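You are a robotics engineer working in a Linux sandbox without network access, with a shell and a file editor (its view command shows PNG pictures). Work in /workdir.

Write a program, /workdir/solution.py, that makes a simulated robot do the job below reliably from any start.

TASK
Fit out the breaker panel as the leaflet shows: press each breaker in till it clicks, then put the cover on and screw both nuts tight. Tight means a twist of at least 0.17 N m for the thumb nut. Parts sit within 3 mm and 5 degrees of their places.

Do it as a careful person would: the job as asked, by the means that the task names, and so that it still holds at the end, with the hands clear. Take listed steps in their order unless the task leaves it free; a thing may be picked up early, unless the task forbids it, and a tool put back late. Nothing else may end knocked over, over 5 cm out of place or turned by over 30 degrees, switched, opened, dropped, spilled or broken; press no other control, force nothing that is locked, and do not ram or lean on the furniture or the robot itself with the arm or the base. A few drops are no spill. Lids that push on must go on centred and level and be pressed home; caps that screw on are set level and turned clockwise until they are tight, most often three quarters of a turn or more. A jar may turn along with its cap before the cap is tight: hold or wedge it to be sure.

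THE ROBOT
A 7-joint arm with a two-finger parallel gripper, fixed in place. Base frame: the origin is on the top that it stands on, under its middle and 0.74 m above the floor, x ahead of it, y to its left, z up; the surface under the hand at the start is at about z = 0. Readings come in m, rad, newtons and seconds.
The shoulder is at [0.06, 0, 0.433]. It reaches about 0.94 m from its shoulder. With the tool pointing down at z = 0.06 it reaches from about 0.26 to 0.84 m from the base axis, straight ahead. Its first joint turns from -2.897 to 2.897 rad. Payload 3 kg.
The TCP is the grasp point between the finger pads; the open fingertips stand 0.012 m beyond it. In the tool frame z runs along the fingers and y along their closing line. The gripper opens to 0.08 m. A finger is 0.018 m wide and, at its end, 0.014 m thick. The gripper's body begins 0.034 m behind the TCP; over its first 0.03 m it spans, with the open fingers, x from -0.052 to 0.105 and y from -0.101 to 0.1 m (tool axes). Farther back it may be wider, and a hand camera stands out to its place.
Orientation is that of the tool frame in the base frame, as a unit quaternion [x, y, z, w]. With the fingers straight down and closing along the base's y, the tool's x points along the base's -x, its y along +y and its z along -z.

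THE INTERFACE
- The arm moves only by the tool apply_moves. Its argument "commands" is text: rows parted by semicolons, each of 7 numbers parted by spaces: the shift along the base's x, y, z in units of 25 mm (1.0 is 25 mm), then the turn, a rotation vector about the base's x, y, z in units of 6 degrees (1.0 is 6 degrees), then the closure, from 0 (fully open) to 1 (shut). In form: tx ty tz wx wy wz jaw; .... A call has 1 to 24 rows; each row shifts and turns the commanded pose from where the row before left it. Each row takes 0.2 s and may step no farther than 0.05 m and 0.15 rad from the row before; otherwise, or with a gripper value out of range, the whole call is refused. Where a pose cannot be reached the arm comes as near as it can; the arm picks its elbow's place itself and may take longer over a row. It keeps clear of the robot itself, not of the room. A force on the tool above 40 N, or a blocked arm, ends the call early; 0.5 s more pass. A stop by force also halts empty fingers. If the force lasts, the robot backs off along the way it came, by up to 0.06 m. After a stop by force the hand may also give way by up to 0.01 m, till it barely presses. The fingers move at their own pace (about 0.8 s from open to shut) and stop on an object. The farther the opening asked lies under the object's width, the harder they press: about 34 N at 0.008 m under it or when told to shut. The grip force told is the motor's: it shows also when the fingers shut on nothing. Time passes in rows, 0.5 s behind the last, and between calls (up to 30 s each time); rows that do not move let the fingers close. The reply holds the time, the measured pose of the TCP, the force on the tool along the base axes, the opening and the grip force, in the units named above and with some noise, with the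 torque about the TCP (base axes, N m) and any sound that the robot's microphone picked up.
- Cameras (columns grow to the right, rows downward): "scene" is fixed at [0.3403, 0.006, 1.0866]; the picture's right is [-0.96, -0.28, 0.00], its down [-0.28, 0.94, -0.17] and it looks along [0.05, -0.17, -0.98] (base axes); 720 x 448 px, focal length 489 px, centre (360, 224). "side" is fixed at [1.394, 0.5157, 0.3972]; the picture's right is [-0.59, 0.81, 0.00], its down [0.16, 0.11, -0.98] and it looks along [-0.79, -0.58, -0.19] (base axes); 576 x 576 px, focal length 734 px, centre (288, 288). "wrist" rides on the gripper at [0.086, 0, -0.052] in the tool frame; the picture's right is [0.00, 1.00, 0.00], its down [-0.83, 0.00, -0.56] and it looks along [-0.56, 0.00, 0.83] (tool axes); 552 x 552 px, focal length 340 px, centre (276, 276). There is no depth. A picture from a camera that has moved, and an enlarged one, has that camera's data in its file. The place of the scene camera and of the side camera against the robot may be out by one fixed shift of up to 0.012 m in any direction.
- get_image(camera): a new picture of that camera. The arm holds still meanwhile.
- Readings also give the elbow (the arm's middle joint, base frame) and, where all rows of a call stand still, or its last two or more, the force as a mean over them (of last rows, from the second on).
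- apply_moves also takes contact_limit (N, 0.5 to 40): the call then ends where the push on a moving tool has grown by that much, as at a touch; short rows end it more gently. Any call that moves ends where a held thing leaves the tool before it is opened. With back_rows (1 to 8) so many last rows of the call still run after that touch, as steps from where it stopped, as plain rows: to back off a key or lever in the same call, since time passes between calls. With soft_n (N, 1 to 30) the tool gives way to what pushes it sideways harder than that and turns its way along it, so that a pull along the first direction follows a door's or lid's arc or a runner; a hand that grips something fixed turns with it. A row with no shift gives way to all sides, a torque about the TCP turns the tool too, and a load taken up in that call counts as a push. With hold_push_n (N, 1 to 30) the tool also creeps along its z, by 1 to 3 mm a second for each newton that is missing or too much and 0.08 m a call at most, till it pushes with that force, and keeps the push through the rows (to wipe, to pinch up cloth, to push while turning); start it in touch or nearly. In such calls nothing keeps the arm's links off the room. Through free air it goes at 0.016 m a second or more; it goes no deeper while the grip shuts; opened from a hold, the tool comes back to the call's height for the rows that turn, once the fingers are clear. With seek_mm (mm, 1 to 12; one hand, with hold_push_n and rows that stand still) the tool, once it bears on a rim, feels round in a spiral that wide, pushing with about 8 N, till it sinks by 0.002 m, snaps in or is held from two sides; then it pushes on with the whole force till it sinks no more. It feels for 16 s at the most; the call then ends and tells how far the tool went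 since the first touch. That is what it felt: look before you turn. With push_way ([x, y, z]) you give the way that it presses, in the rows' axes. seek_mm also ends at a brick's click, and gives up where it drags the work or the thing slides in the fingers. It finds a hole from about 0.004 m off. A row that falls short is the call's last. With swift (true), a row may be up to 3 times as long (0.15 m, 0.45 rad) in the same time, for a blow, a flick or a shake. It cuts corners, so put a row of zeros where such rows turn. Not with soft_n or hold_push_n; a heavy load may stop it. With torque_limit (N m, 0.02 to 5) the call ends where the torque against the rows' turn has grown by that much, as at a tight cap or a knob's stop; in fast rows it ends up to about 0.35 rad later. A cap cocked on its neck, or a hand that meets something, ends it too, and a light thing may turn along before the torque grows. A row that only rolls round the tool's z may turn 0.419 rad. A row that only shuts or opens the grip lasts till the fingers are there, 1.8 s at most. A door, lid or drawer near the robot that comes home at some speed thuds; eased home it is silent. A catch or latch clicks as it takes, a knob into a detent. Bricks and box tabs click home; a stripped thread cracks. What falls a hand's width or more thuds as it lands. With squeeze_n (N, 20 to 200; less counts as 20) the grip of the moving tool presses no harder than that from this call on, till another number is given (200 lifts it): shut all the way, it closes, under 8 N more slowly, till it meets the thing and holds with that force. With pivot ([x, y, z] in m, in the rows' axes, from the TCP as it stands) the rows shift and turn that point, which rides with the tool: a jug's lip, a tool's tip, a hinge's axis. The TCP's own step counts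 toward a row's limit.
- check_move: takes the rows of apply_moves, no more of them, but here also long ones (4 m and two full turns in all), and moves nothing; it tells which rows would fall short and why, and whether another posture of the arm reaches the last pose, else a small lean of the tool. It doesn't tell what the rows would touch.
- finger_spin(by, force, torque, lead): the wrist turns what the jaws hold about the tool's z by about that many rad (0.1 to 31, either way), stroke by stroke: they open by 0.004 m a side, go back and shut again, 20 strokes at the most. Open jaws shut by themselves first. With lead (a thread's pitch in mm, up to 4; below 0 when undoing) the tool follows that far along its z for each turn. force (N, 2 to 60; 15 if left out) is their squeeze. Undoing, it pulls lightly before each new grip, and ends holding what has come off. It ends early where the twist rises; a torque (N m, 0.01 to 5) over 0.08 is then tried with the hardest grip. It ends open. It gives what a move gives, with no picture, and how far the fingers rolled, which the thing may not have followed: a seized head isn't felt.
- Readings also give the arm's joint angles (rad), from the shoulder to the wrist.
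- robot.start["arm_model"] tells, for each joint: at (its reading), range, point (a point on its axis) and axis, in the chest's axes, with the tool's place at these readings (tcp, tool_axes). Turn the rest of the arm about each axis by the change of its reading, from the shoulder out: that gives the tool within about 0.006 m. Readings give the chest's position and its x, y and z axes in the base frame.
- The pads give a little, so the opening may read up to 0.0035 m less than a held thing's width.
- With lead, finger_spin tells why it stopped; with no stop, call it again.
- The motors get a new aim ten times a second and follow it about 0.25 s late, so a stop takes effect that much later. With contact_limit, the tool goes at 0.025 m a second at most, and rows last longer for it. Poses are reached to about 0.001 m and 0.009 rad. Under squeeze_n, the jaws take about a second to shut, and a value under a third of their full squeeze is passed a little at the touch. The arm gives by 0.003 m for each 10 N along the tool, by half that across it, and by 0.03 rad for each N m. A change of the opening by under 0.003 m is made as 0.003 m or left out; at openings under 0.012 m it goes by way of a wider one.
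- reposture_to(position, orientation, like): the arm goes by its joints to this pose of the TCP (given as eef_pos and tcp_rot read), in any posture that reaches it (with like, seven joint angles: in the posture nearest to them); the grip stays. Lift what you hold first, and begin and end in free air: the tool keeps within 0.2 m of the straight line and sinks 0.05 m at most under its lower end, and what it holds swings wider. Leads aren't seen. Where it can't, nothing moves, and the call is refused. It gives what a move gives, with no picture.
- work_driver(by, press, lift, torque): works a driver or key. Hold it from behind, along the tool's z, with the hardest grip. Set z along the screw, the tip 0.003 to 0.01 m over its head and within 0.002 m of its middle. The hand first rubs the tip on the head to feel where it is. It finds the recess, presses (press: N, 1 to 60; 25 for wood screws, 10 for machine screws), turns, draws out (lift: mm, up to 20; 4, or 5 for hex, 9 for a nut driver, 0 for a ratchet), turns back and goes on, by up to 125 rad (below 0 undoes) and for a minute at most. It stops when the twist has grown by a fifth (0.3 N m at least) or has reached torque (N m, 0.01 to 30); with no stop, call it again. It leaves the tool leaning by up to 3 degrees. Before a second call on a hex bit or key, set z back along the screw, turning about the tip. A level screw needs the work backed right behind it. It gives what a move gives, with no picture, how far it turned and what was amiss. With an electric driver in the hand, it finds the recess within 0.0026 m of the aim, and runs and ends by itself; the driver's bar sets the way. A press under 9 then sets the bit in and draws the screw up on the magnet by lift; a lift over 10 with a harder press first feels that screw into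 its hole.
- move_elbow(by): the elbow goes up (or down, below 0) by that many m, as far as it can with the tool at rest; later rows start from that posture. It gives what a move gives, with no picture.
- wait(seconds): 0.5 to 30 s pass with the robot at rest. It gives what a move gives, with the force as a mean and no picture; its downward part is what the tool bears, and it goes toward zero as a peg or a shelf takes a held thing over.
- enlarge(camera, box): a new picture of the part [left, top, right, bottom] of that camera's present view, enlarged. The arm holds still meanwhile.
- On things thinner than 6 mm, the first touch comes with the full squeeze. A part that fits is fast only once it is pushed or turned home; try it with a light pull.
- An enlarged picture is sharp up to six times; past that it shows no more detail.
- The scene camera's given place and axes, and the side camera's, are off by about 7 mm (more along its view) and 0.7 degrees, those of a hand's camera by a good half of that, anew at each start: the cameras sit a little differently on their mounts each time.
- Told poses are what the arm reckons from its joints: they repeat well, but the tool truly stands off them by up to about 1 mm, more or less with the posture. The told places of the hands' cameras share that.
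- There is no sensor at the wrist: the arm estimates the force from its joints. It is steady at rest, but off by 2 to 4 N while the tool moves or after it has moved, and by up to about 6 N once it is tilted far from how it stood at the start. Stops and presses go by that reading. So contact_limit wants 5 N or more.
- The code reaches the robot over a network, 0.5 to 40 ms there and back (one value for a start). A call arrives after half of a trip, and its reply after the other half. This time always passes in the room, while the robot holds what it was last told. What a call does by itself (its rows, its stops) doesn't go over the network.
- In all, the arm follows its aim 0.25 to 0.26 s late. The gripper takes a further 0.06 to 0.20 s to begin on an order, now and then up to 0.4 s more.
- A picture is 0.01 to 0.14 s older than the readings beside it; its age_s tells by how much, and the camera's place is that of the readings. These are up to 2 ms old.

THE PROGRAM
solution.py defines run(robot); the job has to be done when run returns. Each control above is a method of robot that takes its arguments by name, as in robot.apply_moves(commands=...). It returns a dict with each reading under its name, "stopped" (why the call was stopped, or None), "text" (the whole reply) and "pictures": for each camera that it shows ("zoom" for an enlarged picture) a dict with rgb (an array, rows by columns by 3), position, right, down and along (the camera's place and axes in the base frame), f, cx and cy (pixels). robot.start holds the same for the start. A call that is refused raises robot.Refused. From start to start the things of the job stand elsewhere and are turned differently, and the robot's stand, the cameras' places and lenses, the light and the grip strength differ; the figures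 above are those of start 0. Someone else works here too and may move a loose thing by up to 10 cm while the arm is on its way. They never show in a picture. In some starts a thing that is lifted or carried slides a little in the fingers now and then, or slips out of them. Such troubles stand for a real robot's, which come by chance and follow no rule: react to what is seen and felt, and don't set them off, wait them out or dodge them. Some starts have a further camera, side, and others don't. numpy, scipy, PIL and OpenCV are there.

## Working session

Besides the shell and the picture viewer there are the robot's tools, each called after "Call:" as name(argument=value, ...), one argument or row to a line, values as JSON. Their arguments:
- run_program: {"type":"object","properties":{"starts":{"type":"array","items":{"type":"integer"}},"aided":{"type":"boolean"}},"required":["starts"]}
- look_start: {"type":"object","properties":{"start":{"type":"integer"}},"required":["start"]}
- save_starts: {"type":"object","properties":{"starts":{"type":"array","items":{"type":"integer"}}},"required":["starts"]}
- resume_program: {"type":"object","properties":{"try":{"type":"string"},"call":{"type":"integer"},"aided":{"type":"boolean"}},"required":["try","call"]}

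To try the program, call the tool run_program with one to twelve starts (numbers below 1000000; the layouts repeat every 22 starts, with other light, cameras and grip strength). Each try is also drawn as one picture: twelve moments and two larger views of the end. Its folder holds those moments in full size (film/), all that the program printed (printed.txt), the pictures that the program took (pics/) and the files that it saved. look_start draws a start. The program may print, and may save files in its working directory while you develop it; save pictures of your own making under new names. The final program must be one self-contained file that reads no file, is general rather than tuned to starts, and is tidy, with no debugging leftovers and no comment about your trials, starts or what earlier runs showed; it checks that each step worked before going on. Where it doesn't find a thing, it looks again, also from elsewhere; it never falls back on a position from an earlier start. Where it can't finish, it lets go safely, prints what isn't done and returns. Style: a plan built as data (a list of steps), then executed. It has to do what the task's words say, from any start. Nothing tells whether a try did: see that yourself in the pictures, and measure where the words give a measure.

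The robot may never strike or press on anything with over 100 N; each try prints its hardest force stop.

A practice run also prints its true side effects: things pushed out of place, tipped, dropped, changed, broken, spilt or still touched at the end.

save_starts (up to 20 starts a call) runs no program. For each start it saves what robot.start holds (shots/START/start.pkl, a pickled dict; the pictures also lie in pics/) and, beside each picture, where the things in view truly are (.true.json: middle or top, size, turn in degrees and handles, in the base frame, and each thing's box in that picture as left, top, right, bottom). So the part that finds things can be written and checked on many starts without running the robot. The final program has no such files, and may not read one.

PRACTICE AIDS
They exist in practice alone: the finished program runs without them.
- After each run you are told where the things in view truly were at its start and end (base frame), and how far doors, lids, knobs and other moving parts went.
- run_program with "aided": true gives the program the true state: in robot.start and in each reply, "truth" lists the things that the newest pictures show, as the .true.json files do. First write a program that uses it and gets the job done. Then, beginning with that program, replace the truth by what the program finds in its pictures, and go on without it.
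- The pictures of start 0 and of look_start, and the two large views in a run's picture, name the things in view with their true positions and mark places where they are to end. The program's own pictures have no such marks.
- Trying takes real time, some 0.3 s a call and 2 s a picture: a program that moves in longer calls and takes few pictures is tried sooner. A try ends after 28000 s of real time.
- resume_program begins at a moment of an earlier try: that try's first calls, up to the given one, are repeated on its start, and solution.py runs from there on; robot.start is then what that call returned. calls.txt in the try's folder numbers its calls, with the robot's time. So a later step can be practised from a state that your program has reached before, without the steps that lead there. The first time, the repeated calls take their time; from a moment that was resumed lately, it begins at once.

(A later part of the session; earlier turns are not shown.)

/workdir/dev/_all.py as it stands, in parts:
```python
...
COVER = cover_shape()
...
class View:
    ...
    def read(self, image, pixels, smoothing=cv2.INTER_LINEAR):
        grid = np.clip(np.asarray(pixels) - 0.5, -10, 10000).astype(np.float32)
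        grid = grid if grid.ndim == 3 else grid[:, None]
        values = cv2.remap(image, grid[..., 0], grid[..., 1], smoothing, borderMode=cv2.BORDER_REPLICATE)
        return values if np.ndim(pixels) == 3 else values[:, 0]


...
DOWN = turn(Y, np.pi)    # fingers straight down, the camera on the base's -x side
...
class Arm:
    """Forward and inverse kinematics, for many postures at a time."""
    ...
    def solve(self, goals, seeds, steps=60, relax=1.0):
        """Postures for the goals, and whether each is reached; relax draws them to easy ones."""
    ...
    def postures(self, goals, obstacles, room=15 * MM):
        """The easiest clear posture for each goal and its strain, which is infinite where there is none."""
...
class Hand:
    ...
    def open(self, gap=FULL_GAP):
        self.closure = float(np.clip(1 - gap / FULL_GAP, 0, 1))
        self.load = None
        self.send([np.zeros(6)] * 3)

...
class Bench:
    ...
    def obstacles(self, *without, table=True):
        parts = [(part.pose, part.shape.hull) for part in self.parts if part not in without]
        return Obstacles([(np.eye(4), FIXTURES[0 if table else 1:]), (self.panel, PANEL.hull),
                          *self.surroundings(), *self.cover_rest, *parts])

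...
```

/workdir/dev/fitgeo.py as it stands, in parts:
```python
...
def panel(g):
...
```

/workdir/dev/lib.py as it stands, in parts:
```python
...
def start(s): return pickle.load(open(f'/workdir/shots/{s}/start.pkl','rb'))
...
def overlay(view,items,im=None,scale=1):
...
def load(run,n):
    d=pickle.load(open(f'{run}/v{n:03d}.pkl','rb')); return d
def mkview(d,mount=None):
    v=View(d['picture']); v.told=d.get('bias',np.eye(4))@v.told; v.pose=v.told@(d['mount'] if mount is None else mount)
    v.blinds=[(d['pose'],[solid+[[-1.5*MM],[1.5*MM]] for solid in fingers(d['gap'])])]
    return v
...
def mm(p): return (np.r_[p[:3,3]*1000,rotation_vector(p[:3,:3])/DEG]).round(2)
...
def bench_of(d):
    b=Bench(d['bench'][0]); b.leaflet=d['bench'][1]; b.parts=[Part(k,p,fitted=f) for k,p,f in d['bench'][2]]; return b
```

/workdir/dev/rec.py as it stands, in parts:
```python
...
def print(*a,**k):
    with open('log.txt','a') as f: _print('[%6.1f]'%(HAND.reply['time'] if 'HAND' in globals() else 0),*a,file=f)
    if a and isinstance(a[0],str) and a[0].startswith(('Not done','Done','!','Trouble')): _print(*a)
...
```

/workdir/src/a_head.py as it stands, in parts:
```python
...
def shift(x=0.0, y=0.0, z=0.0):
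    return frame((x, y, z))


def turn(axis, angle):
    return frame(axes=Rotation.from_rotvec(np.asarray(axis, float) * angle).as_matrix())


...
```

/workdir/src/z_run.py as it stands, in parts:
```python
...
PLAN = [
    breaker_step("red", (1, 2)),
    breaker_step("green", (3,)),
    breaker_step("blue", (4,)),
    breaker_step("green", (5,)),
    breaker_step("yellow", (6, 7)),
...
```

Call:
run_program(
  starts=[2,6,7,10],
  aided=true,
)

```text
start 2: the program ran to its end; ended at 813 s after 495 calls; force stops 1, the hardest at 40 N; side effects: breaker furnace is still touched; picture: runs/021_start2/film.png
truly, at the start (base frame, m): panel cover middle [0.037, -0.271, 0.03], turned 94.0 degrees; red double breaker middle [0.614, -0.152, 0.025], turned 23.0 degrees; green breaker middle [0.534, -0.036, 0.012], turned 59.0 degrees; blue breaker middle [0.645, -0.053, 0.012], turned -165.0 degrees; green breaker middle [0.617, -0.392, 0.012], turned -137.0 degrees; yellow double breaker middle [0.508, -0.333, 0.025], turned -121.0 degrees; blue breaker middle [0.361, 0.029, 0.012], turned -62.0 degrees; thumb nut middle [0.551, -0.227, 0.007], turned 175.0 degrees; thumb nut middle [0.453, -0.196, 0.007], turned 45.0 degrees; panel leaflet middle [0.32, -0.514, 0.133], turned 180.0 degrees; cover rest middle [0.037, -0.271, 0.009], turned -176.0 degrees
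truly, at the end (base frame, m): panel cover middle [0.037, -0.271, 0.03], turned 94.0 degrees; red double breaker middle [0.376, -0.245, 0.051], turned 180.0 degrees; green breaker middle [0.338, -0.245, 0.051], turned 180.0 degrees; blue breaker middle [0.645, -0.053, 0.012], turned -165.0 degrees; green breaker middle [0.287, -0.245, 0.051], turned 180.0 degrees; yellow double breaker middle [0.345, -0.293, 0.115], turned 167.0 degrees; blue breaker middle [0.313, -0.245, 0.051], turned 180.0 degrees; thumb nut middle [0.551, -0.227, 0.007], turned 175.0 degrees; thumb nut middle [0.453, -0.196, 0.007], turned 45.0 degrees; panel leaflet middle [0.32, -0.514, 0.133], turned 180.0 degrees; cover rest middle [0.037, -0.271, 0.009], turned -176.0 degrees
Trouble with the green breaker in slot 3: the green part slipped out of the fingers.
Trouble with the blue breaker in slot 4: the blue part slipped out of the fingers.
Trouble with the yellow breaker in slot 6 and 7: the arm refused its way: it found no way there; nothing moved.
Trouble with the yellow breaker in slot 6 and 7: the yellow part slipped out of the fingers.
Trouble with the yellow breaker in slot 6 and 7: the arm refused its way: it found no way there; nothing moved.
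Trouble with the yellow breaker in slot 6 and 7: the arm refused its way: it found no way there; nothing moved.
Trouble with the yellow breaker in slot 6 and 7: the arm refused its way: it found no way there; nothing moved.
Not done: the yellow breaker in slot 6 and 7, the blue breaker in slot 8, the cover, the front nut, the back nut.

start 6: the program ran to its end; ended at 1063 s after 466 calls; force stops 0; side effects: none; picture: runs/021_start6/film.png
truly, at the start (base frame, m): panel cover middle [0.321, 0.024, 0.03], turned 112.0 degrees; red double breaker middle [0.73, 0.313, 0.025], turned 61.0 degrees; green breaker middle [0.852, 0.23, 0.012], turned -74.0 degrees; blue breaker middle [0.66, 0.208, 0.037], turned 169.0 degrees; green breaker middle [0.64, 0.385, 0.012], turned 178.0 degrees; yellow double breaker middle [0.721, 0.16, 0.025], turned 135.0 degrees; blue breaker middle [0.446, 0.362, 0.012], turned -117.0 degrees; thumb nut middle [0.393, 0.275, 0.007], turned 19.0 degrees; thumb nut middle [0.409, 0.2, 0.007], turned 7.0 degrees; cover rest middle [0.321, 0.024, 0.009], turned -158.0 degrees; panel leaflet middle [0.731, -0.066, 0.133], turned -135.0 degrees
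truly, at the end (base frame, m): panel cover middle [0.527, 0.11, 0.079], turned -135.0 degrees; red double breaker middle [0.581, 0.163, 0.051], turned -135.0 degrees; green breaker middle [0.518, 0.101, 0.051], turned -135.0 degrees; blue breaker middle [0.536, 0.118, 0.051], turned -135.0 degrees; green breaker middle [0.554, 0.136, 0.051], turned -135.0 degrees; yellow double breaker middle [0.491, 0.074, 0.051], turned -135.0 degrees; blue breaker middle [0.464, 0.047, 0.051], turned -135.0 degrees; thumb nut middle [0.535, 0.031, 0.076], turned -20.0 degrees; thumb nut middle [0.54, 0.209, 0.076], turned 36.0 degrees; panel leaflet middle [0.731, -0.066, 0.133], turned -135.0 degrees; cover rest middle [0.321, 0.024, 0.009], turned -158.0 degrees; blue knob middle [0.283, -0.233, 0.019], turned 45.0 degrees; blue cartridge middle [0.219, -0.17, 0.027], turned -65.0 degrees; bonnet nut middle [0.159, -0.11, 0.006], turned 45.0 degrees
Done: the panel is fitted out.

start 7: the program crashed; ended at 702 s after 464 calls; force stops 1, the hardest at 40 N; side effects: none; picture: runs/021_start7/film.png
truly, at the start (base frame, m): panel cover middle [0.194, -0.267, 0.03], turned 96.0 degrees; red double breaker middle [0.644, -0.015, 0.025], turned 3.0 degrees; green breaker middle [0.396, -0.046, 0.012], turned 117.0 degrees; blue breaker middle [0.697, -0.145, 0.012], turned 68.0 degrees; green breaker middle [0.502, -0.021, 0.012], turned 108.0 degrees; yellow double breaker middle [0.623, -0.344, 0.025], turned 22.0 degrees; blue breaker middle [0.731, -0.355, 0.012], turned -174.0 degrees; thumb nut middle [0.583, -0.174, 0.007], turned 80.0 degrees; thumb nut middle [0.595, -0.238, 0.007], turned 141.0 degrees
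truly, at the end (base frame, m): panel cover middle [0.195, -0.267, 0.03], turned 95.0 degrees; red double breaker middle [0.476, -0.245, 0.051], turned 180.0 degrees; green breaker middle [0.438, -0.245, 0.051], turned 180.0 degrees; blue breaker middle [0.413, -0.245, 0.051], turned 180.0 degrees; green breaker middle [0.387, -0.245, 0.051], turned 180.0 degrees; yellow double breaker middle [0.349, -0.245, 0.051], turned 180.0 degrees; blue breaker middle [0.311, -0.245, 0.051], turned -180.0 degrees; thumb nut middle [0.583, -0.174, 0.007], turned 80.0 degrees; thumb nut middle [0.595, -0.238, 0.007], turned 141.0 degrees; cover rest middle [0.195, -0.267, 0.009], turned -174.0 degrees; blue cartridge middle [-0.015, -0.225, 0.027], turned -110.0 degrees; blue knob middle [-0.015, -0.315, 0.019], turned 0.0 degrees; panel leaflet middle [0.391, -0.514, 0.133], turned -179.0 degrees; bonnet nut middle [-0.015, -0.14, 0.006], turned 0.0 degrees; red cartridge middle [-0.09, -0.225, 0.027], turned -160.0 degrees; red knob middle [-0.1, -0.315, 0.019], turned 0.0 degrees
Trouble with the cover: the cover did not come down onto the rim.
Trouble with the cover: the cover did not come down onto the rim.
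Trouble with the cover: the cover part slipped out of the fingers.
Trouble with the cover: the cover did not come down onto the rim.
Trouble with the cover: the cover part slipped out of the fingers.
Traceback (most recent call last):
  File "solution.py", line 1781, in run
    finish(hand, bench)
    ~~~~~~^^^^^^^^^^^^^
  File "solution.py", line 1758, in finish
    hand.move(shift(z=-0.4) @ hand.pose, 2 * MM, contact_limit=6)
    ~~~~~~~~~^^^^^^^^^^^^^^^^^^^^^^^^^^^^^^^^^^^^^^^^^^^^^^^^^^^^
  File "solution.py", line 765, in move
    return self.send([way / count] * count + [np.zeros(6)], **options)
           ~~~~~~~~~^^^^^^^^^^^^^^^^^^^^^^^^^^^^^^^^^^^^^^^^^^^^^^^^^^
  File "solution.py", line 756, in send
    stopped = self.check(self.robot.apply_moves(commands="; ".join(rows[first:first + 24]), **options))
  File "solution.py", line 748, in check
    raise Dropped(f"the {self.load.part.kind} part slipped out of the fingers")
<run_path>.Dropped: the cover part slipped out of the fingers

start 10: the program ran to its end; ended at 1097 s after 492 calls; force stops 1, the hardest at 40 N; side effects: none; picture: runs/021_start10/film.png
truly, at the start (base frame, m): panel cover middle [0.299, -0.055, 0.03], turned 132.0 degrees; red double breaker middle [0.69, 0.399, 0.025], turned 161.0 degrees; green breaker middle [0.484, 0.401, 0.012], turned -175.0 degrees; blue breaker middle [0.777, 0.271, 0.012], turned -166.0 degrees; green breaker middle [0.6, 0.457, 0.012], turned 147.0 degrees; yellow double breaker middle [0.343, 0.154, 0.025], turned 98.0 degrees; blue breaker middle [0.705, 0.194, 0.012], turned -108.0 degrees; thumb nut middle [0.54, 0.329, 0.007], turned 119.0 degrees; thumb nut middle [0.507, -0.073, 0.007], turned -104.0 degrees
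truly, at the end (base frame, m): panel cover middle [0.527, 0.11, 0.079], turned -135.0 degrees; red double breaker middle [0.581, 0.163, 0.051], turned -135.0 degrees; green breaker middle [0.554, 0.136, 0.051], turned -135.0 degrees; blue breaker middle [0.464, 0.047, 0.051], turned -135.0 degrees; green breaker middle [0.518, 0.101, 0.051], turned -135.0 degrees; yellow double breaker middle [0.491, 0.074, 0.051], turned -135.0 degrees; blue breaker middle [0.536, 0.118, 0.051], turned -135.0 degrees; thumb nut middle [0.54, 0.209, 0.076], turned 92.0 degrees; thumb nut middle [0.535, 0.031, 0.076], turned -108.0 degrees; panel leaflet middle [0.719, -0.052, 0.133], turned -134.0 degrees; cover rest middle [0.299, -0.055, 0.009], turned -138.0 degrees; blue knob middle [0.283, -0.233, 0.019], turned 45.0 degrees; blue cartridge middle [0.219, -0.17, 0.027], turned -65.0 degrees; bonnet nut middle [0.159, -0.11, 0.006], turned 45.0 degrees
Done: the panel is fitted out.
```

```bash
cd /workdir; python3 dev/sumlog.py 021
```

```text
== 021_start2 20 picks
[ 107.8]   hover v 30 False 0.767 [0. 0. 0. 0. 0. 0.]
[ 171.8]   slid? 0.795 0.839 [ 0.24  0.03 -0.65  0.13 -0.47 -0.04]
[ 213.3]    [reposture_to t=215.0] stopped: the held thing left the tool; the commanded pose is now the measured one STOPPED [0.8, 1.1, 1.1]
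[ 216.1] Trouble with the green breaker in slot 3: the green part slipped out of the fingers.
[ 289.3]    [apply_moves t=291.1] heard: snap | stopped in row 6: the force on the tool changed by as much as was asked; the commanded pose now lies on the row's line, as far along as the to
[ 318.0]   in hand v 55 0.938 194 [-0.42 -0.16 -0.57 -0.12  1.95 -0.18] gap 0.044 [-0.3 -1.9 -0.2]
[ 344.3]    [apply_moves t=345.4] stopped in row 1: the force on the tool passed its limit at 40 N (the readings are from after the stop); the commanded pose is now the measured one STOPPED 
[ 345.4]    [apply_moves t=347.1] stopped in row 7: the held thing left the tool; the commanded pose is now the measured one STOPPED [-1.0, -0.3, -1.5]
[ 348.2] Trouble with the blue breaker in slot 4: the blue part slipped out of the fingers.
[ 448.6]   in hand v 71 0.969 195 [-0.9  -0.1   0.27 -0.08  2.3  -0.04] gap 0.044 [-2.4 -3.5  0.7]
[ 606.3] Trouble with the yellow breaker in slot 6 and 7: the arm refused its way: it found no way there; nothing moved.
[ 613.2]   slid? 0.234 0.78 [-0.07 -0.02  5.23 -0.03 -0.2  -0.09]
[ 613.2]   in hand v 89 0.78 379 [-0.07 -0.02  5.23 -0.03 -0.2  -0.09] gap 0.044 [-2.4 -0.4  0.1]
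[ 648.4]    [reposture_to t=649.7] stopped: the held thing left the tool; the commanded pose is now the measured one STOPPED [-0.7, 1.9, 1.3]
[ 650.9] Trouble with the yellow breaker in slot 6 and 7: the yellow part slipped out of the fingers.
[ 683.4]   slid? 0.741 0.986 [-0.79 -0.05 -0.09 -0.11  1.44 -0.15]
[ 717.7] Trouble with the yellow breaker in slot 6 and 7: the arm refused its way: it found no way there; nothing moved.
[ 727.1]   slid? 0.216 0.846 [-0.23  0.01  5.05  0.08 -0.89 -0.02]
[ 727.1]   in hand v 101 0.846 375 [-0.23  0.01  5.05  0.08 -0.89 -0.02] gap 0.044 [-2.5  0.8 -3.1]
[ 758.5] Trouble with the yellow breaker in slot 6 and 7: the arm refused its way: it found no way there; nothing moved.
[ 800.0] Trouble with the yellow breaker in slot 6 and 7: the arm refused its way: it found no way there; nothing moved.
[ 812.6] Not done: the yellow breaker in slot 6 and 7, the blue breaker in slot 8, the cover, the front nut, the back nut.
== 021_start6 18 picks
[ 153.9]   slid? 0.391 0.721 [ 0.06 -0.02  3.82  0.01  1.42  0.07]
[ 153.9]   in hand v 29 0.721 344 [ 0.06 -0.02  3.82  0.01  1.42  0.07] gap 0.043 [ 1.9  0.2 -1.7]
[ 351.6]   slid? 0.872 1.0 [-1.77  0.18  0.63 -0.06  7.13  0.2 ]
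[ 351.6]   in hand v 52 1.0 168 [-1.77  0.18  0.63 -0.06  7.13  0.2 ] gap 0.044 [-3.  -3.8 -1.1]
[ 490.4]   in hand v 70 0.796 344 [ 0.03 -0.02  4.36 -0.02  0.1   0.  ] gap 0.043 [ 1.6  0.4 -3.1]
[ 528.3]   slid? 0.73 1.0 [-2.31 -0.11 -0.52  0.19  6.2  -0.21]
[ 528.3]   in hand v 74 1.0 172 [-2.31 -0.11 -0.52  0.19  6.2  -0.21] gap 0.044 [-0.7 -0.2 -3.2]
[ 572.6]   in hand v 81 0.567 303 [-0.03 -0.07  0.05 -0.09 -0.03 -0.14] gap 0.043 [-0.9  0.6 -1.5]
[ 622.3]   slid? 0.868 0.996 [ 0.07  0.05  0.16 -0.03 -0.34 -0.01]
[ 867.5]   in hand v 100 1.0 60 [ 0.29 -0.06  1.8  -0.11 -0.66 -0.01] gap 0.024 [-0.4  0.7  0.1]
== 021_start7 17 picks
[ 243.5]   slid? 0.718 0.969 [ 3.1  -0.27 -3.86 -0.05  7.12 -0.06]
[ 243.5]   in hand v 42 0.969 137 [ 3.1  -0.27 -3.86 -0.05  7.12 -0.06] gap 0.044 [ 1.  -0.6 -0.2]
[ 321.9]   slid? 0.488 1.0 [-2.08  0.19 -0.06  0.2   7.41  0.08]
[ 321.9]   in hand v 52 1.0 166 [-2.08  0.19 -0.06  0.2   7.41  0.08] gap 0.044 [ 0.5  0.3 -3. ]
[ 400.0]   slid? 0.826 0.894 [ 0.84  0.03 -1.58  0.07  0.69  0.05]
[ 407.6]   slid? 0.888 0.953 [-0.89  0.06  0.08 -0.33  0.88  0.13]
[ 512.3]   slid? 0.322 0.764 [-0.14 -0.03  6.64 -0.02  0.87 -0.08]
[ 512.3]   in hand v 76 0.764 292 [-0.14 -0.03  6.64 -0.02  0.87 -0.08] gap 0.043 [-1.1 -1.9 -2. ]
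[ 551.3]   slid? 0.793 0.864 [ 0.23 -0.14 -0.57  0.22  0.73  0.08]
[ 551.3]   in hand v 82 0.793 223 [-0.35  0.67  1.08 -0.03 -1.66 -0.12] gap 0.04 [ 0.1 -2.4 -2.8]
[ 556.2]   laid 10.807 [ 0.6 -1.1 -2. ] [0.32, -0.01, 0.21]
[ 556.2] Trouble with the cover: the cover did not come down onto the rim.
[ 564.8]   in hand v 83 0.848 254 [ 0.62 -0.88 -2.05  0.51  2.6   0.24] gap 0.04 [ 0.8 -1.4 -2.6]
[ 564.8]    [apply_moves t=566.8] stopped in row 3: the force on the tool passed its limit at 40 N (the readings are from after the stop); the commanded pose is now the measured one STOPPED 
[ 585.4]   slid? 0.677 0.895 [-0.08  0.11  0.12  0.21  0.34 -0.35]
[ 590.6]   slid? 0.897 0.984 [-0.24  0.34  0.77 -0.14 -1.02 -0.05]
[ 593.2]   slid? 0.673 0.98 [ 0.14 -0.23 -0.33  0.03  0.35  0.09]
[ 597.8]   laid 11.959 [ 0.2 -2.7 -2. ] [0.39, 0.02, 0.14]
[ 597.8] Trouble with the cover: the cover did not come down onto the rim.
[ 625.4]    [apply_moves t=626.8] stopped in row 6: the held thing left the tool; the commanded pose is now the measured one STOPPED [1.0, -2.0, 0.3]
[ 627.9] Trouble with the cover: the cover part slipped out of the fingers.
[ 657.2]   slid? 0.776 0.984 [-1.03 -0.02 -0.88 -0.5   0.1   0.  ]
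[ 664.0]   in hand v 96 0.775 235 [-0.29  0.68  1.44 -0.13 -2.13 -0.02] gap 0.04 [-0.1 -2.8 -2.6]
[ 668.5]   laid 11.081 [ 0.2 -1.9 -1.8] [0.37, -0.24, 0.04]
[ 668.5] Trouble with the cover: the cover did not come down onto the rim.
[ 677.1]   slid? 0.667 0.991 [ 0.46 -0.86 -2.21  0.44  2.85  0.12]
[ 677.1]   in hand v 97 0.991 226 [ 0.46 -0.86 -2.21  0.44  2.85  0.12] gap 0.04 [-0.5 -2.  -3.3]
[ 696.5]    [apply_moves t=697.7] stopped in row 4: the held thing left the tool; the commanded pose is now the measured one STOPPED [1.0, -0.9, 0.1]
[ 698.8] Trouble with the cover: the cover part slipped out of the fingers.
== 021_start10 20 picks
[ 202.8]   slid? 0.445 0.695 [-0.38 -0.04  0.42 -0.03  0.29  0.06]
[ 385.9]    [apply_moves t=386.9] stopped in row 2: the force on the tool passed its limit at 40 N (the readings are from after the stop); the commanded pose is now the measured one STOPPED 
[ 467.2]   slid? 0.789 0.894 [ 0.85  0.24 -0.4  -0.22 -0.66 -0.27]
[ 588.7]   slid? 0.874 1.0 [-0.39  0.01  0.08  0.12  1.63 -0.01]
[ 588.7]   in hand v 86 1.0 106 [-0.39  0.01  0.08  0.12  1.63 -0.01] gap 0.043 [-3.1 -1.  -5.7]
[ 625.5]   slid? 0.525 0.586 [ 0.46  0.1  -0.16  0.03 -0.56 -0.05]
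[ 625.5]   in hand v 91 0.525 301 [ 0.23  0.02 -0.09 -0.04 -0.28 -0.07] gap 0.043 [ 0.2 -0.2 -1.7]
[1096.8] after nut v 113 0.958 48 [ 0.04 -0.97 -1.62  0.   -0.   -0.  ]
```

```bash
cd /workdir && awk '{t=substr($0,2,6)+0} t>=300&&t<=365' runs/021_start2/log.txt | cut -c1-260; echo; awk '{t=substr($0,2,6)+0} t>=365&&t<=392' runs/021_start10/log.txt | cut -c1-300; echo;  awk '{t=substr($0,2,6)+0} t>=590&&t<=620' runs/021_start2/log.txt | cut -c1-200; echo; awk '{t=substr($0,2,6)+0} t>=520&&t<=600' runs/021_start7/log.txt | cut -c1-170
```

```text
[ 308.7]   hover v 54 True 0.624 [ 1.03 -0.37  0.4  -0.02  0.01  0.  ]
[ 315.8]   shut 0.044 37.9 [-1.3 -0.5  1.9] [-0.32 -0.65  0.09 -0.03  0.49 -0.07]
[ 318.0]   in hand v 55 0.938 194 [-0.42 -0.16 -0.57 -0.12  1.95 -0.18] gap 0.044 [-0.3 -1.9 -0.2]
[ 322.8]   in hand v 56 0.99 193 [ 0.56 -0.23 -0.31 -0.04 -0.05 -0.2 ] gap 0.044 [ 1.6 -1.6 -6.9]
[ 326.0]    [apply_moves t=327.8] stopped in row 6: the force on the tool changed by as much as was asked; the commanded pose now lies on the row's line, as far along as the tool got STOPPED [0.5, -1.7, -3.0]
[ 328.9]   put [-0.471  -0.0546  0.4664] [ 0.5 -1.6 -3. ]
[ 332.4]   stands v 57 True 0.665 [ 2.07  0.47 -1.45 -0.    0.07 -0.08]
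[ 332.4] pick blue w 0.044 lean 0.066 cost 0.0 at [ 0.4643 -0.003   0.0359]
[ 338.8]   hover v 58 True 0.624 [ 0.42 -0.04 -0.35 -0.    0.04 -0.13]
[ 344.3]    [apply_moves t=345.4] stopped in row 1: the force on the tool passed its limit at 40 N (the readings are from after the stop); the commanded pose is now the measured one STOPPED [-0.8, -1.4, 0.6]
[ 345.4]   shut 0.044 38.0 [-0.8 -1.4  0.6] [ 0.8  -0.63 -0.3   0.    0.11  0.05]
[ 345.4]    [apply_moves t=347.1] stopped in row 7: the held thing left the tool; the commanded pose is now the measured one STOPPED [-1.0, -0.3, -1.5]
[ 348.2] Trouble with the blue breaker in slot 4: the blue part slipped out of the fingers.
[ 355.1] pick blue w 0.044 lean 0.043 cost 0.0 at [0.4807 0.0074 0.0369]
[ 359.6]   hover v 61 True 0.657 [-0.33  0.42 -0.98 -0.    0.05 -0.05]

[ 366.7]    [apply_moves t=368.5] stopped in row 6: the force on the tool changed by as much as was asked; the commanded pose now lies on the row's line, as far along as the tool got STOPPED [-0.5, -1.7, -2.8]
[ 369.6]   put [ 0.4496 -0.0647 -1.2401] [-0.6 -1.8 -2.7]
[ 372.6]   stands v 60 True 0.775 [ 0.25 -0.44 -1.81  0.02  0.05 -0.18]
[ 372.6] pick blue w 0.044 lean 0.052 cost 0.033 at [0.3999 0.3225 0.0365]
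[ 380.5]   hover v 61 True 0.739 [-0.4  -0.52 -0.2  -0.01  0.01  0.07]
[ 385.9]    [apply_moves t=386.9] stopped in row 2: the force on the tool passed its limit at 40 N (the readings are from after the stop); the commanded pose is now the measured one STOPPED [-1.0, 0.2, 0.2]
[ 386.9]   shut 0.043 41.7 [-1.   0.2  0.2] [ 0.09  0.5   0.39 -0.09 -0.03  0.07]
[ 389.0]   in hand v 62 0.955 302 [-0.5   0.31 -1.18  0.2  -0.07 -0.09] gap 0.043 [-1.4  0.2 -1.5]

[ 595.7]   shut 0.044 38.0 [-1.1 -0.3  1.8] [-0.65 -0.84 -0.21  0.03 -0.01 -0.38]
[ 597.9]   in hand v 88 0.8 384 [ 0.34  0.08 -0.69  0.04 -0.2   0.09] gap 0.044 [-2.1 -1.5 -3.1]
[ 606.3] Trouble with the yellow breaker in slot 6 and 7: the arm refused its way: it found no way there; nothing moved.
[ 613.2]   slid? 0.234 0.78 [-0.07 -0.02  5.23 -0.03 -0.2  -0.09]
[ 613.2]   in hand v 89 0.78 379 [-0.07 -0.02  5.23 -0.03 -0.2  -0.09] gap 0.044 [-2.4 -0.4  0.1]
[ 617.1]    [apply_moves t=618.8] stopped in row 5: the force on the tool changed by as much as was asked; the commanded pose now lies on the row's line, as far along as the tool got STOPPED [-2.1, -0
[ 619.9]   put [0.2348 0.2796 1.2719] [-2.1 -0.6 -0.3]

[ 522.4]   touch 1.225 [-1.9 -3.4  1.2]
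[ 523.4]    [apply_moves t=524.3] heard: snap  [1.3, -4.6, 0.6]
[ 524.3]   pressed True -0.075 [ 1.3 -4.6  0.6]
[ 530.2] after blue v 78 0.898 207 [ 0.04 -0.2   0.3   0.1   0.11 -0.14]
[ 530.2] pick cover w 0.04 lean 10.072 cost 1.609 at [ 0.1946 -0.2663  0.0291]
[ 535.9]   hover v 79 True 0.948 [-0.51 -0.31 -0.13 -0.41  0.09 -0.03]
[ 542.5]   shut 0.04 40.7 [ 0.5 -2.8  0.2] [-0.04  0.15 -0.23  0.07 -0.33 -0.3 ]
[ 544.6]   in hand v 80 0.922 238 [ 0.01  0.05 -0.21 -0.2   0.52  0.09] gap 0.04 [ 0.4 -0.6 -2.8]
[ 548.8]   in hand v 81 0.847 259 [-0.55  0.51  1.08 -0.21 -1.38  0.03] gap 0.04 [-0.6 -3.3 -3. ]
[ 548.8]   panel 0.92 218 [-0.3  -0.36 -0.14 -0.01  0.03 -0.03]
[ 551.3]   slid? 0.793 0.864 [ 0.23 -0.14 -0.57  0.22  0.73  0.08]
[ 551.3]   in hand v 82 0.793 223 [-0.35  0.67  1.08 -0.03 -1.66 -0.12] gap 0.04 [ 0.1 -2.4 -2.8]
[ 551.3]   panel 0.784 18 [-0.21  0.14  0.03 -0.   -0.   -0.01]
[ 553.6]    [apply_moves t=555.1] stopped in row 5: the force on the tool changed by as much as was asked; the commanded pose now lies on the row's line, as far along as 
[ 556.2]   laid 10.807 [ 0.6 -1.1 -2. ] [0.32, -0.01, 0.21]
[ 556.2] Trouble with the cover: the cover did not come down onto the rim.
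[ 564.8]   in hand v 83 0.848 254 [ 0.62 -0.88 -2.05  0.51  2.6   0.24] gap 0.04 [ 0.8 -1.4 -2.6]
[ 564.8]    [apply_moves t=566.8] stopped in row 3: the force on the tool passed its limit at 40 N (the readings are from after the stop); the commanded pose is now the m
[ 567.9]    [apply_moves t=568.8] stopped in row 2: the force on the tool changed by as much as was asked; the commanded pose now lies on the row's line, as far along as 
[ 569.9]   put [-1.5716 -1.7086 38.9408] [ 1.1 -1.6 -2.3]
[ 573.2]   stands v 84 True 0.912 [ 0.77  0.35  0.17  0.3  -0.02 -0.54]
[ 573.2] pick cover w 0.04 lean 10.179 cost 2.033 at [ 0.1945 -0.2661  0.0292]
[ 576.4]   hover v 85 True 0.958 [-0.04 -0.1   0.03 -0.21  0.   -0.  ]
[ 583.3]   shut 0.04 41.0 [ 0.2 -0.4  2.3] [ 0.1   0.   -0.24 -0.26 -0.09  0.34]
[ 585.4]   slid? 0.677 0.895 [-0.08  0.11  0.12  0.21  0.34 -0.35]
[ 585.4]   in hand v 86 0.895 274 [-0.08  0.11  0.12  0.21  0.34 -0.35] gap 0.04 [ 0.4 -1.4 -2.2]
[ 590.6]   slid? 0.897 0.984 [-0.24  0.34  0.77 -0.14 -1.02 -0.05]
[ 590.6]   in hand v 87 0.984 230 [-0.24  0.34  0.77 -0.14 -1.02 -0.05] gap 0.04 [ 0.5 -2.5 -1.7]
[ 590.6]   panel 0.943 231 [ 0.14 -0.09 -0.06  0.01  0.01  0.03]
[ 593.2]   slid? 0.673 0.98 [ 0.14 -0.23 -0.33  0.03  0.35  0.09]
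[ 593.2]   in hand v 88 0.98 235 [ 0.14 -0.23 -0.33  0.03  0.35  0.09] gap 0.04 [-0.4 -3.3 -2.6]
[ 593.2]   panel 0.661 19 [ 0.18  2.05 -1.   -0.01 -0.05 -0.11]
[ 595.4]    [apply_moves t=596.7] stopped in row 4: the force on the tool changed by as much as was asked; the commanded pose now lies on the row's line, as far along as 
[ 597.8]   laid 11.959 [ 0.2 -2.7 -2. ] [0.39, 0.02, 0.14]
[ 597.8] Trouble with the cover: the cover did not come down onto the rim.
```

```bash
cd /workdir && cat > dev/t.py <<'EOF'
exec(open('/workdir/dev/lib.py').read())
d=load('runs/021_start2',88); b=bench_of(d); arm=Arm(start(2)); print(d['joints'],d['load'][0].round(2))
part=[p for p in b.parts if p.kind=='yellow'][0]
for st in PLAN[3:6]:
  for yaw in (0,np.pi):
    tool=b.panel@st.seat@shift(z=.0655)@turn(Z,yaw)@DOWN
    q,s=arm.postures([tool],b.obstacles(part)); q2=arm.solve(shift(z=.095)@tool,q,30,0); print(st.kind,yaw,q,s,q2,tool[:3,3],tool[:3,0])
for n in (80,81,82,83,84): print(n,load('runs/021_start2',n)['joints'],load('runs/021_start2',n)['pose'][:3,3])
EOF
python3 dev/t.py; grep -n -B4 -A3 "606.3" runs/021_start2/calls.txt
```

```text
[-0.613  0.442  0.358  2.587 -0.831  0.206 -3.306] [[ 1.   -0.   -0.    0.  ]
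 [-0.   -1.    0.    0.  ]
 [-0.    0.   -1.    0.07]
 [ 0.    0.    0.    1.  ]]
green 0 [[-0.547  0.502 -0.013  2.637  1.4    0.008  1.184]] [0.021] (array([[ 0.312,  0.113, -1.002,  2.896,  0.487,  0.208,  1.977]]), array([ True])) [ 0.288 -0.245  0.079] [ 1.    -0.001  0.002]
green 3.141592653589793 [[-0.55   0.502 -0.01   2.638  1.398  0.007 -1.956]] [0.021] (array([[ 0.019,  0.072, -0.764,  2.91 ,  0.283,  0.187, -1.021]]), array([ True])) [ 0.288 -0.245  0.079] [-1.     0.001 -0.002]
yellow 0 [[-1.178  0.504 -0.019  2.637 -1.685 -0.011 -2.651]] [0.021] (array([[-2.492,  0.177,  1.348,  2.937, -0.806,  0.237, -3.496]]), array([ True])) [ 0.25  -0.245  0.079] [ 1.    -0.001  0.002]
yellow 3.141592653589793 [[-1.178  0.504 -0.02   2.637 -1.684 -0.012  0.49 ]] [0.021] (array([[-2.491,  0.176,  1.348,  2.937, -0.805,  0.237, -0.355]]), array([ True])) [ 0.25  -0.245  0.079] [-1.     0.001 -0.002]
blue 0 [[-1.286  0.505 -0.018  2.633 -1.947 -0.011 -2.495]] [0.018] (array([[-2.762,  0.361,  1.4  ,  2.937, -1.205,  0.381, -3.334]]), array([False])) [ 0.212 -0.245  0.079] [ 1.    -0.001  0.002]
blue 3.141592653589793 [[-0.772  0.505  0.036  2.631  1.954 -0.016 -2.694]] [0.017] (array([[-1.878,  0.447,  1.073,  2.633,  2.173, -0.476, -3.078]]), array([ True])) [ 0.212 -0.245  0.079] [-1.     0.001 -0.002]
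80 [-0.653  0.737  0.01   2.039 -0.002  0.37   0.372] [ 0.521 -0.344  0.075]
81 [-0.101  0.538  0.002  2.553  0.038  0.049  0.74 ] [ 0.48  -0.045  0.075]
82 [-0.084  0.457 -0.01   2.583  0.052  0.105  0.738] [ 0.479 -0.045  0.099]
83 [-0.218  0.382 -0.024  2.627  1.993  0.463 -2.885] [ 0.414 -0.077  0.104]
84 [-0.176  0.457  0.014  2.539  2.063  0.443 -2.89 ] [ 0.444 -0.053  0.09 ]
359-359 597.9 s get_image
360-360 600.5 s reposture_to
361-361 602.0 s reposture_to
362-362 604.1 s reposture_to
363:363 606.3 s reposture_to
364-364 607.1 s apply_moves
365-365 608.8 s reposture_to
366-366 610.5 s reposture_to
```

View /workdir/runs/021_start2/film.png

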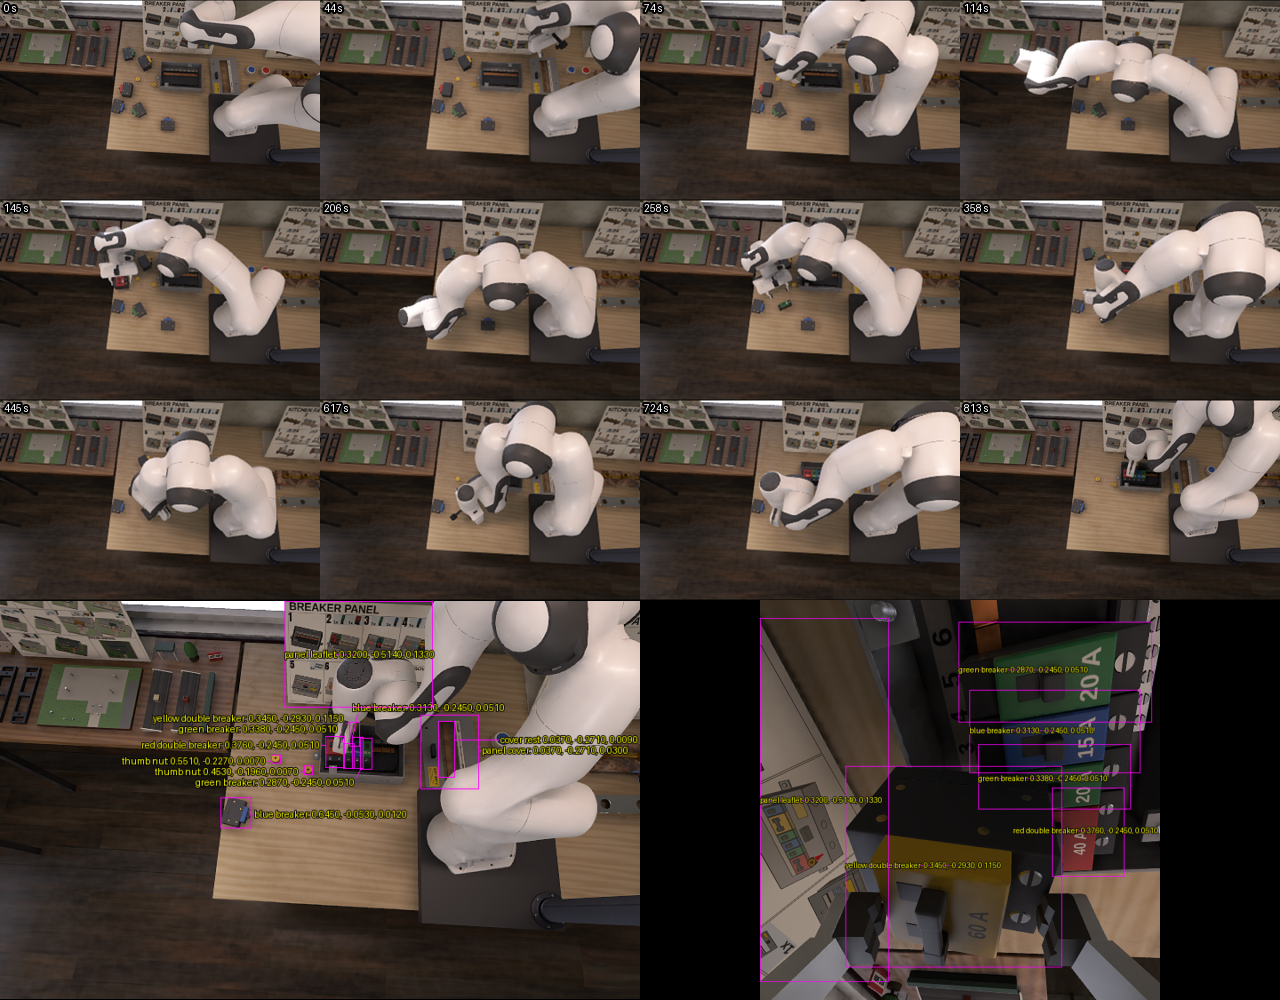

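```bash
cd /workdir && cat > dev/t.py <<'EOF'
exec(open('/workdir/dev/lib.py').read())
ims=[]
for n in (86,87,88):
    d=load('runs/021_start7',n); v=mkview(d); nx=load('runs/021_start7',n+1)
    ims.append(overlay(v,[(COVER,d['pose']@nx['load'][0])]))
    print(n,mm(nx['load'][0]),[ (t['centre'],t['yaw'],t['tilt']) for t in d['truth'] if t['name']=='panel cover'],mm(d['pose']@nx['load'][0]))
ims2=[]
for n in (92,93,94):
    d=load('runs/021_start6',n); v=mkview(d); nx=load('runs/021_start6',n+1)
    ims2.append(overlay(v,[(COVER,d['pose']@(nx['load'] or d['load'])[0])] if d['load'] else []))
cv2.imwrite('v/a.png',np.vstack([np.hstack(ims),np.hstack(ims2)]))
EOF
python3 dev/t.py; grep -A14 "pick cover" runs/021_start6/log.txt runs/021_start10/log.txt -h| cut -c1-130 | grep -v stopped
```

```text
86 [  57.48   -0.28   11.98 -122.11 -121.41   10.76] [([0.194, -0.267, 0.08], 96.0, 1)] [ 194.72 -267.18   67.89   -0.19    0.3    96.05]
87 [  57.02    0.04   13.77 -122.78 -121.96    9.87] [([0.4, -0.245, 0.129], 180.0, 0)] [ 399.97 -243.7   114.37   -0.22    1.81 -179.99]
88 [  57.24   -0.11   13.09 -122.49 -121.86   10.21] [([0.4, -0.245, 0.107], 180.0, 1)] [ 400.03 -244.7    93.59   -0.23    0.35  179.74]
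[ 590.4] pick cover w 0.04 lean 10.314 cost 1.641 at [0.3226 0.028  0.0301]
[ 598.1]   hover v 84 True 0.948 [-3.56  3.55 -0.71  0.11  0.22  0.04]
[ 598.1] pick cover w 0.04 lean 0.211 cost 1.584 at [0.3206 0.0235 0.0293]
[ 605.1]   hover v 85 True 0.919 [-0.08 -0.07  0.05 -0.03 -0.02  0.02]
[ 612.0]   shut 0.04 51.4 [ 1.3 -2.5  2.7] [-0.61 -0.55  0.01 -0.07 -0.12  0.23]
[ 614.9]   in hand v 86 0.947 286 [-0.08  0.18 -0.77  0.25  0.32  0.02] gap 0.04 [ 0.9 -0.4 -3.8]
[ 620.5]   in hand v 87 0.97 250 [ 0.01  0.02  0.13 -0.06 -0.15  0.01] gap 0.04 [ 1.3 -0.4 -5.3]
[ 620.5]   panel 0.934 80 [-0.15  0.3  -0.27  0.   -0.04 -0.04]
[ 622.3]   slid? 0.868 0.996 [ 0.07  0.05  0.16 -0.03 -0.34 -0.01]
[ 622.3]   in hand v 88 0.996 252 [ 0.07  0.05  0.16 -0.03 -0.34 -0.01] gap 0.04 [-0.5 -0.9 -2.4]
[ 622.3]   panel 0.0 0 [0. 0. 0. 0. 0. 0.]
[ 628.1]   laid -0.046 [ 1.   1.4 -2.8] [-0.14, 0.12, -0.15]
[ 634.5] after cover v 89 0.96 444 [-1.13 -0.21 -0.07 -0.02 -0.07 -0.03]
[ 634.5] pick nut w 0.024 lean 0.086 cost 0.286 at [0.4099 0.1999 0.0065]
[ 642.2]   hover v 90 True 0.857 [ 0.53 -0.02 -0.06  0.   -0.   -0.  ]
[ 648.8]   shut 0.024 52.2 [ 0.6 -0.2  0.7] [-0.78  0.12 -0.08 -0.    0.18  0.03]
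--
[ 638.1] pick cover w 0.012 lean 10.04 cost 0.905 at [ 0.2985 -0.0534  0.0294]
[ 643.3]   hover v 93 True 0.873 [-0.93  0.12  0.72 -0.07 -0.04 -0.35]
[ 650.1]   shut 0.012 41.6 [-0.4  1.  -0.1] [ 0.13 -0.42  0.08 -0.01  0.09 -0.22]
[ 652.2]   in hand v 94 0.943 333 [ 0.01  0.37 -0.4   0.17  0.06  0.02] gap 0.012 [-0.4  0.2 -3.8]
[ 656.9]   in hand v 95 0.966 334 [-0.02 -0.06  0.02 -0.06  0.04  0.04] gap 0.012 [-0.4  0.1 -4.4]
[ 656.9]   panel 0.93 43 [-0.04 -0.25  0.01  0.01  0.01 -0.01]
[ 658.6]   in hand v 96 0.983 334 [-0.   -0.02  0.01 -0.04 -0.01  0.  ] gap 0.012 [-0.7  0.4 -4.5]
[ 658.6]   panel 1.0 13 [ 0.17 -0.   -0.13 -0.   -0.01 -0.  ]
[ 663.8]   laid -0.039 [-0.3 -0.1 -4.9] [-0.05, 0.18, -0.04]
[ 669.7] after cover v 97 0.963 423 [-0.88 -0.33 -0.04  0.08 -0.07 -0.12]
[ 669.7] pick nut w 0.024 lean 0.054 cost 0.284 at [0.5417 0.3303 0.0062]
[ 674.2]   hover v 98 True 0.778 [-0.87 -0.65 -0.02 -0.   -0.   -0.  ]
[ 681.5]   shut 0.024 42.8 [-0.9 -0.2 -0.9] [-0.44 -0.1   0.38  0.23  0.29 -0.03]
[ 683.6]   in hand v 99 1.0 60 [ 0.88  0.18 -0.82 -0.29 -0.57 -0.02] gap 0.024 [-0.5 -1.  -1.6]
```

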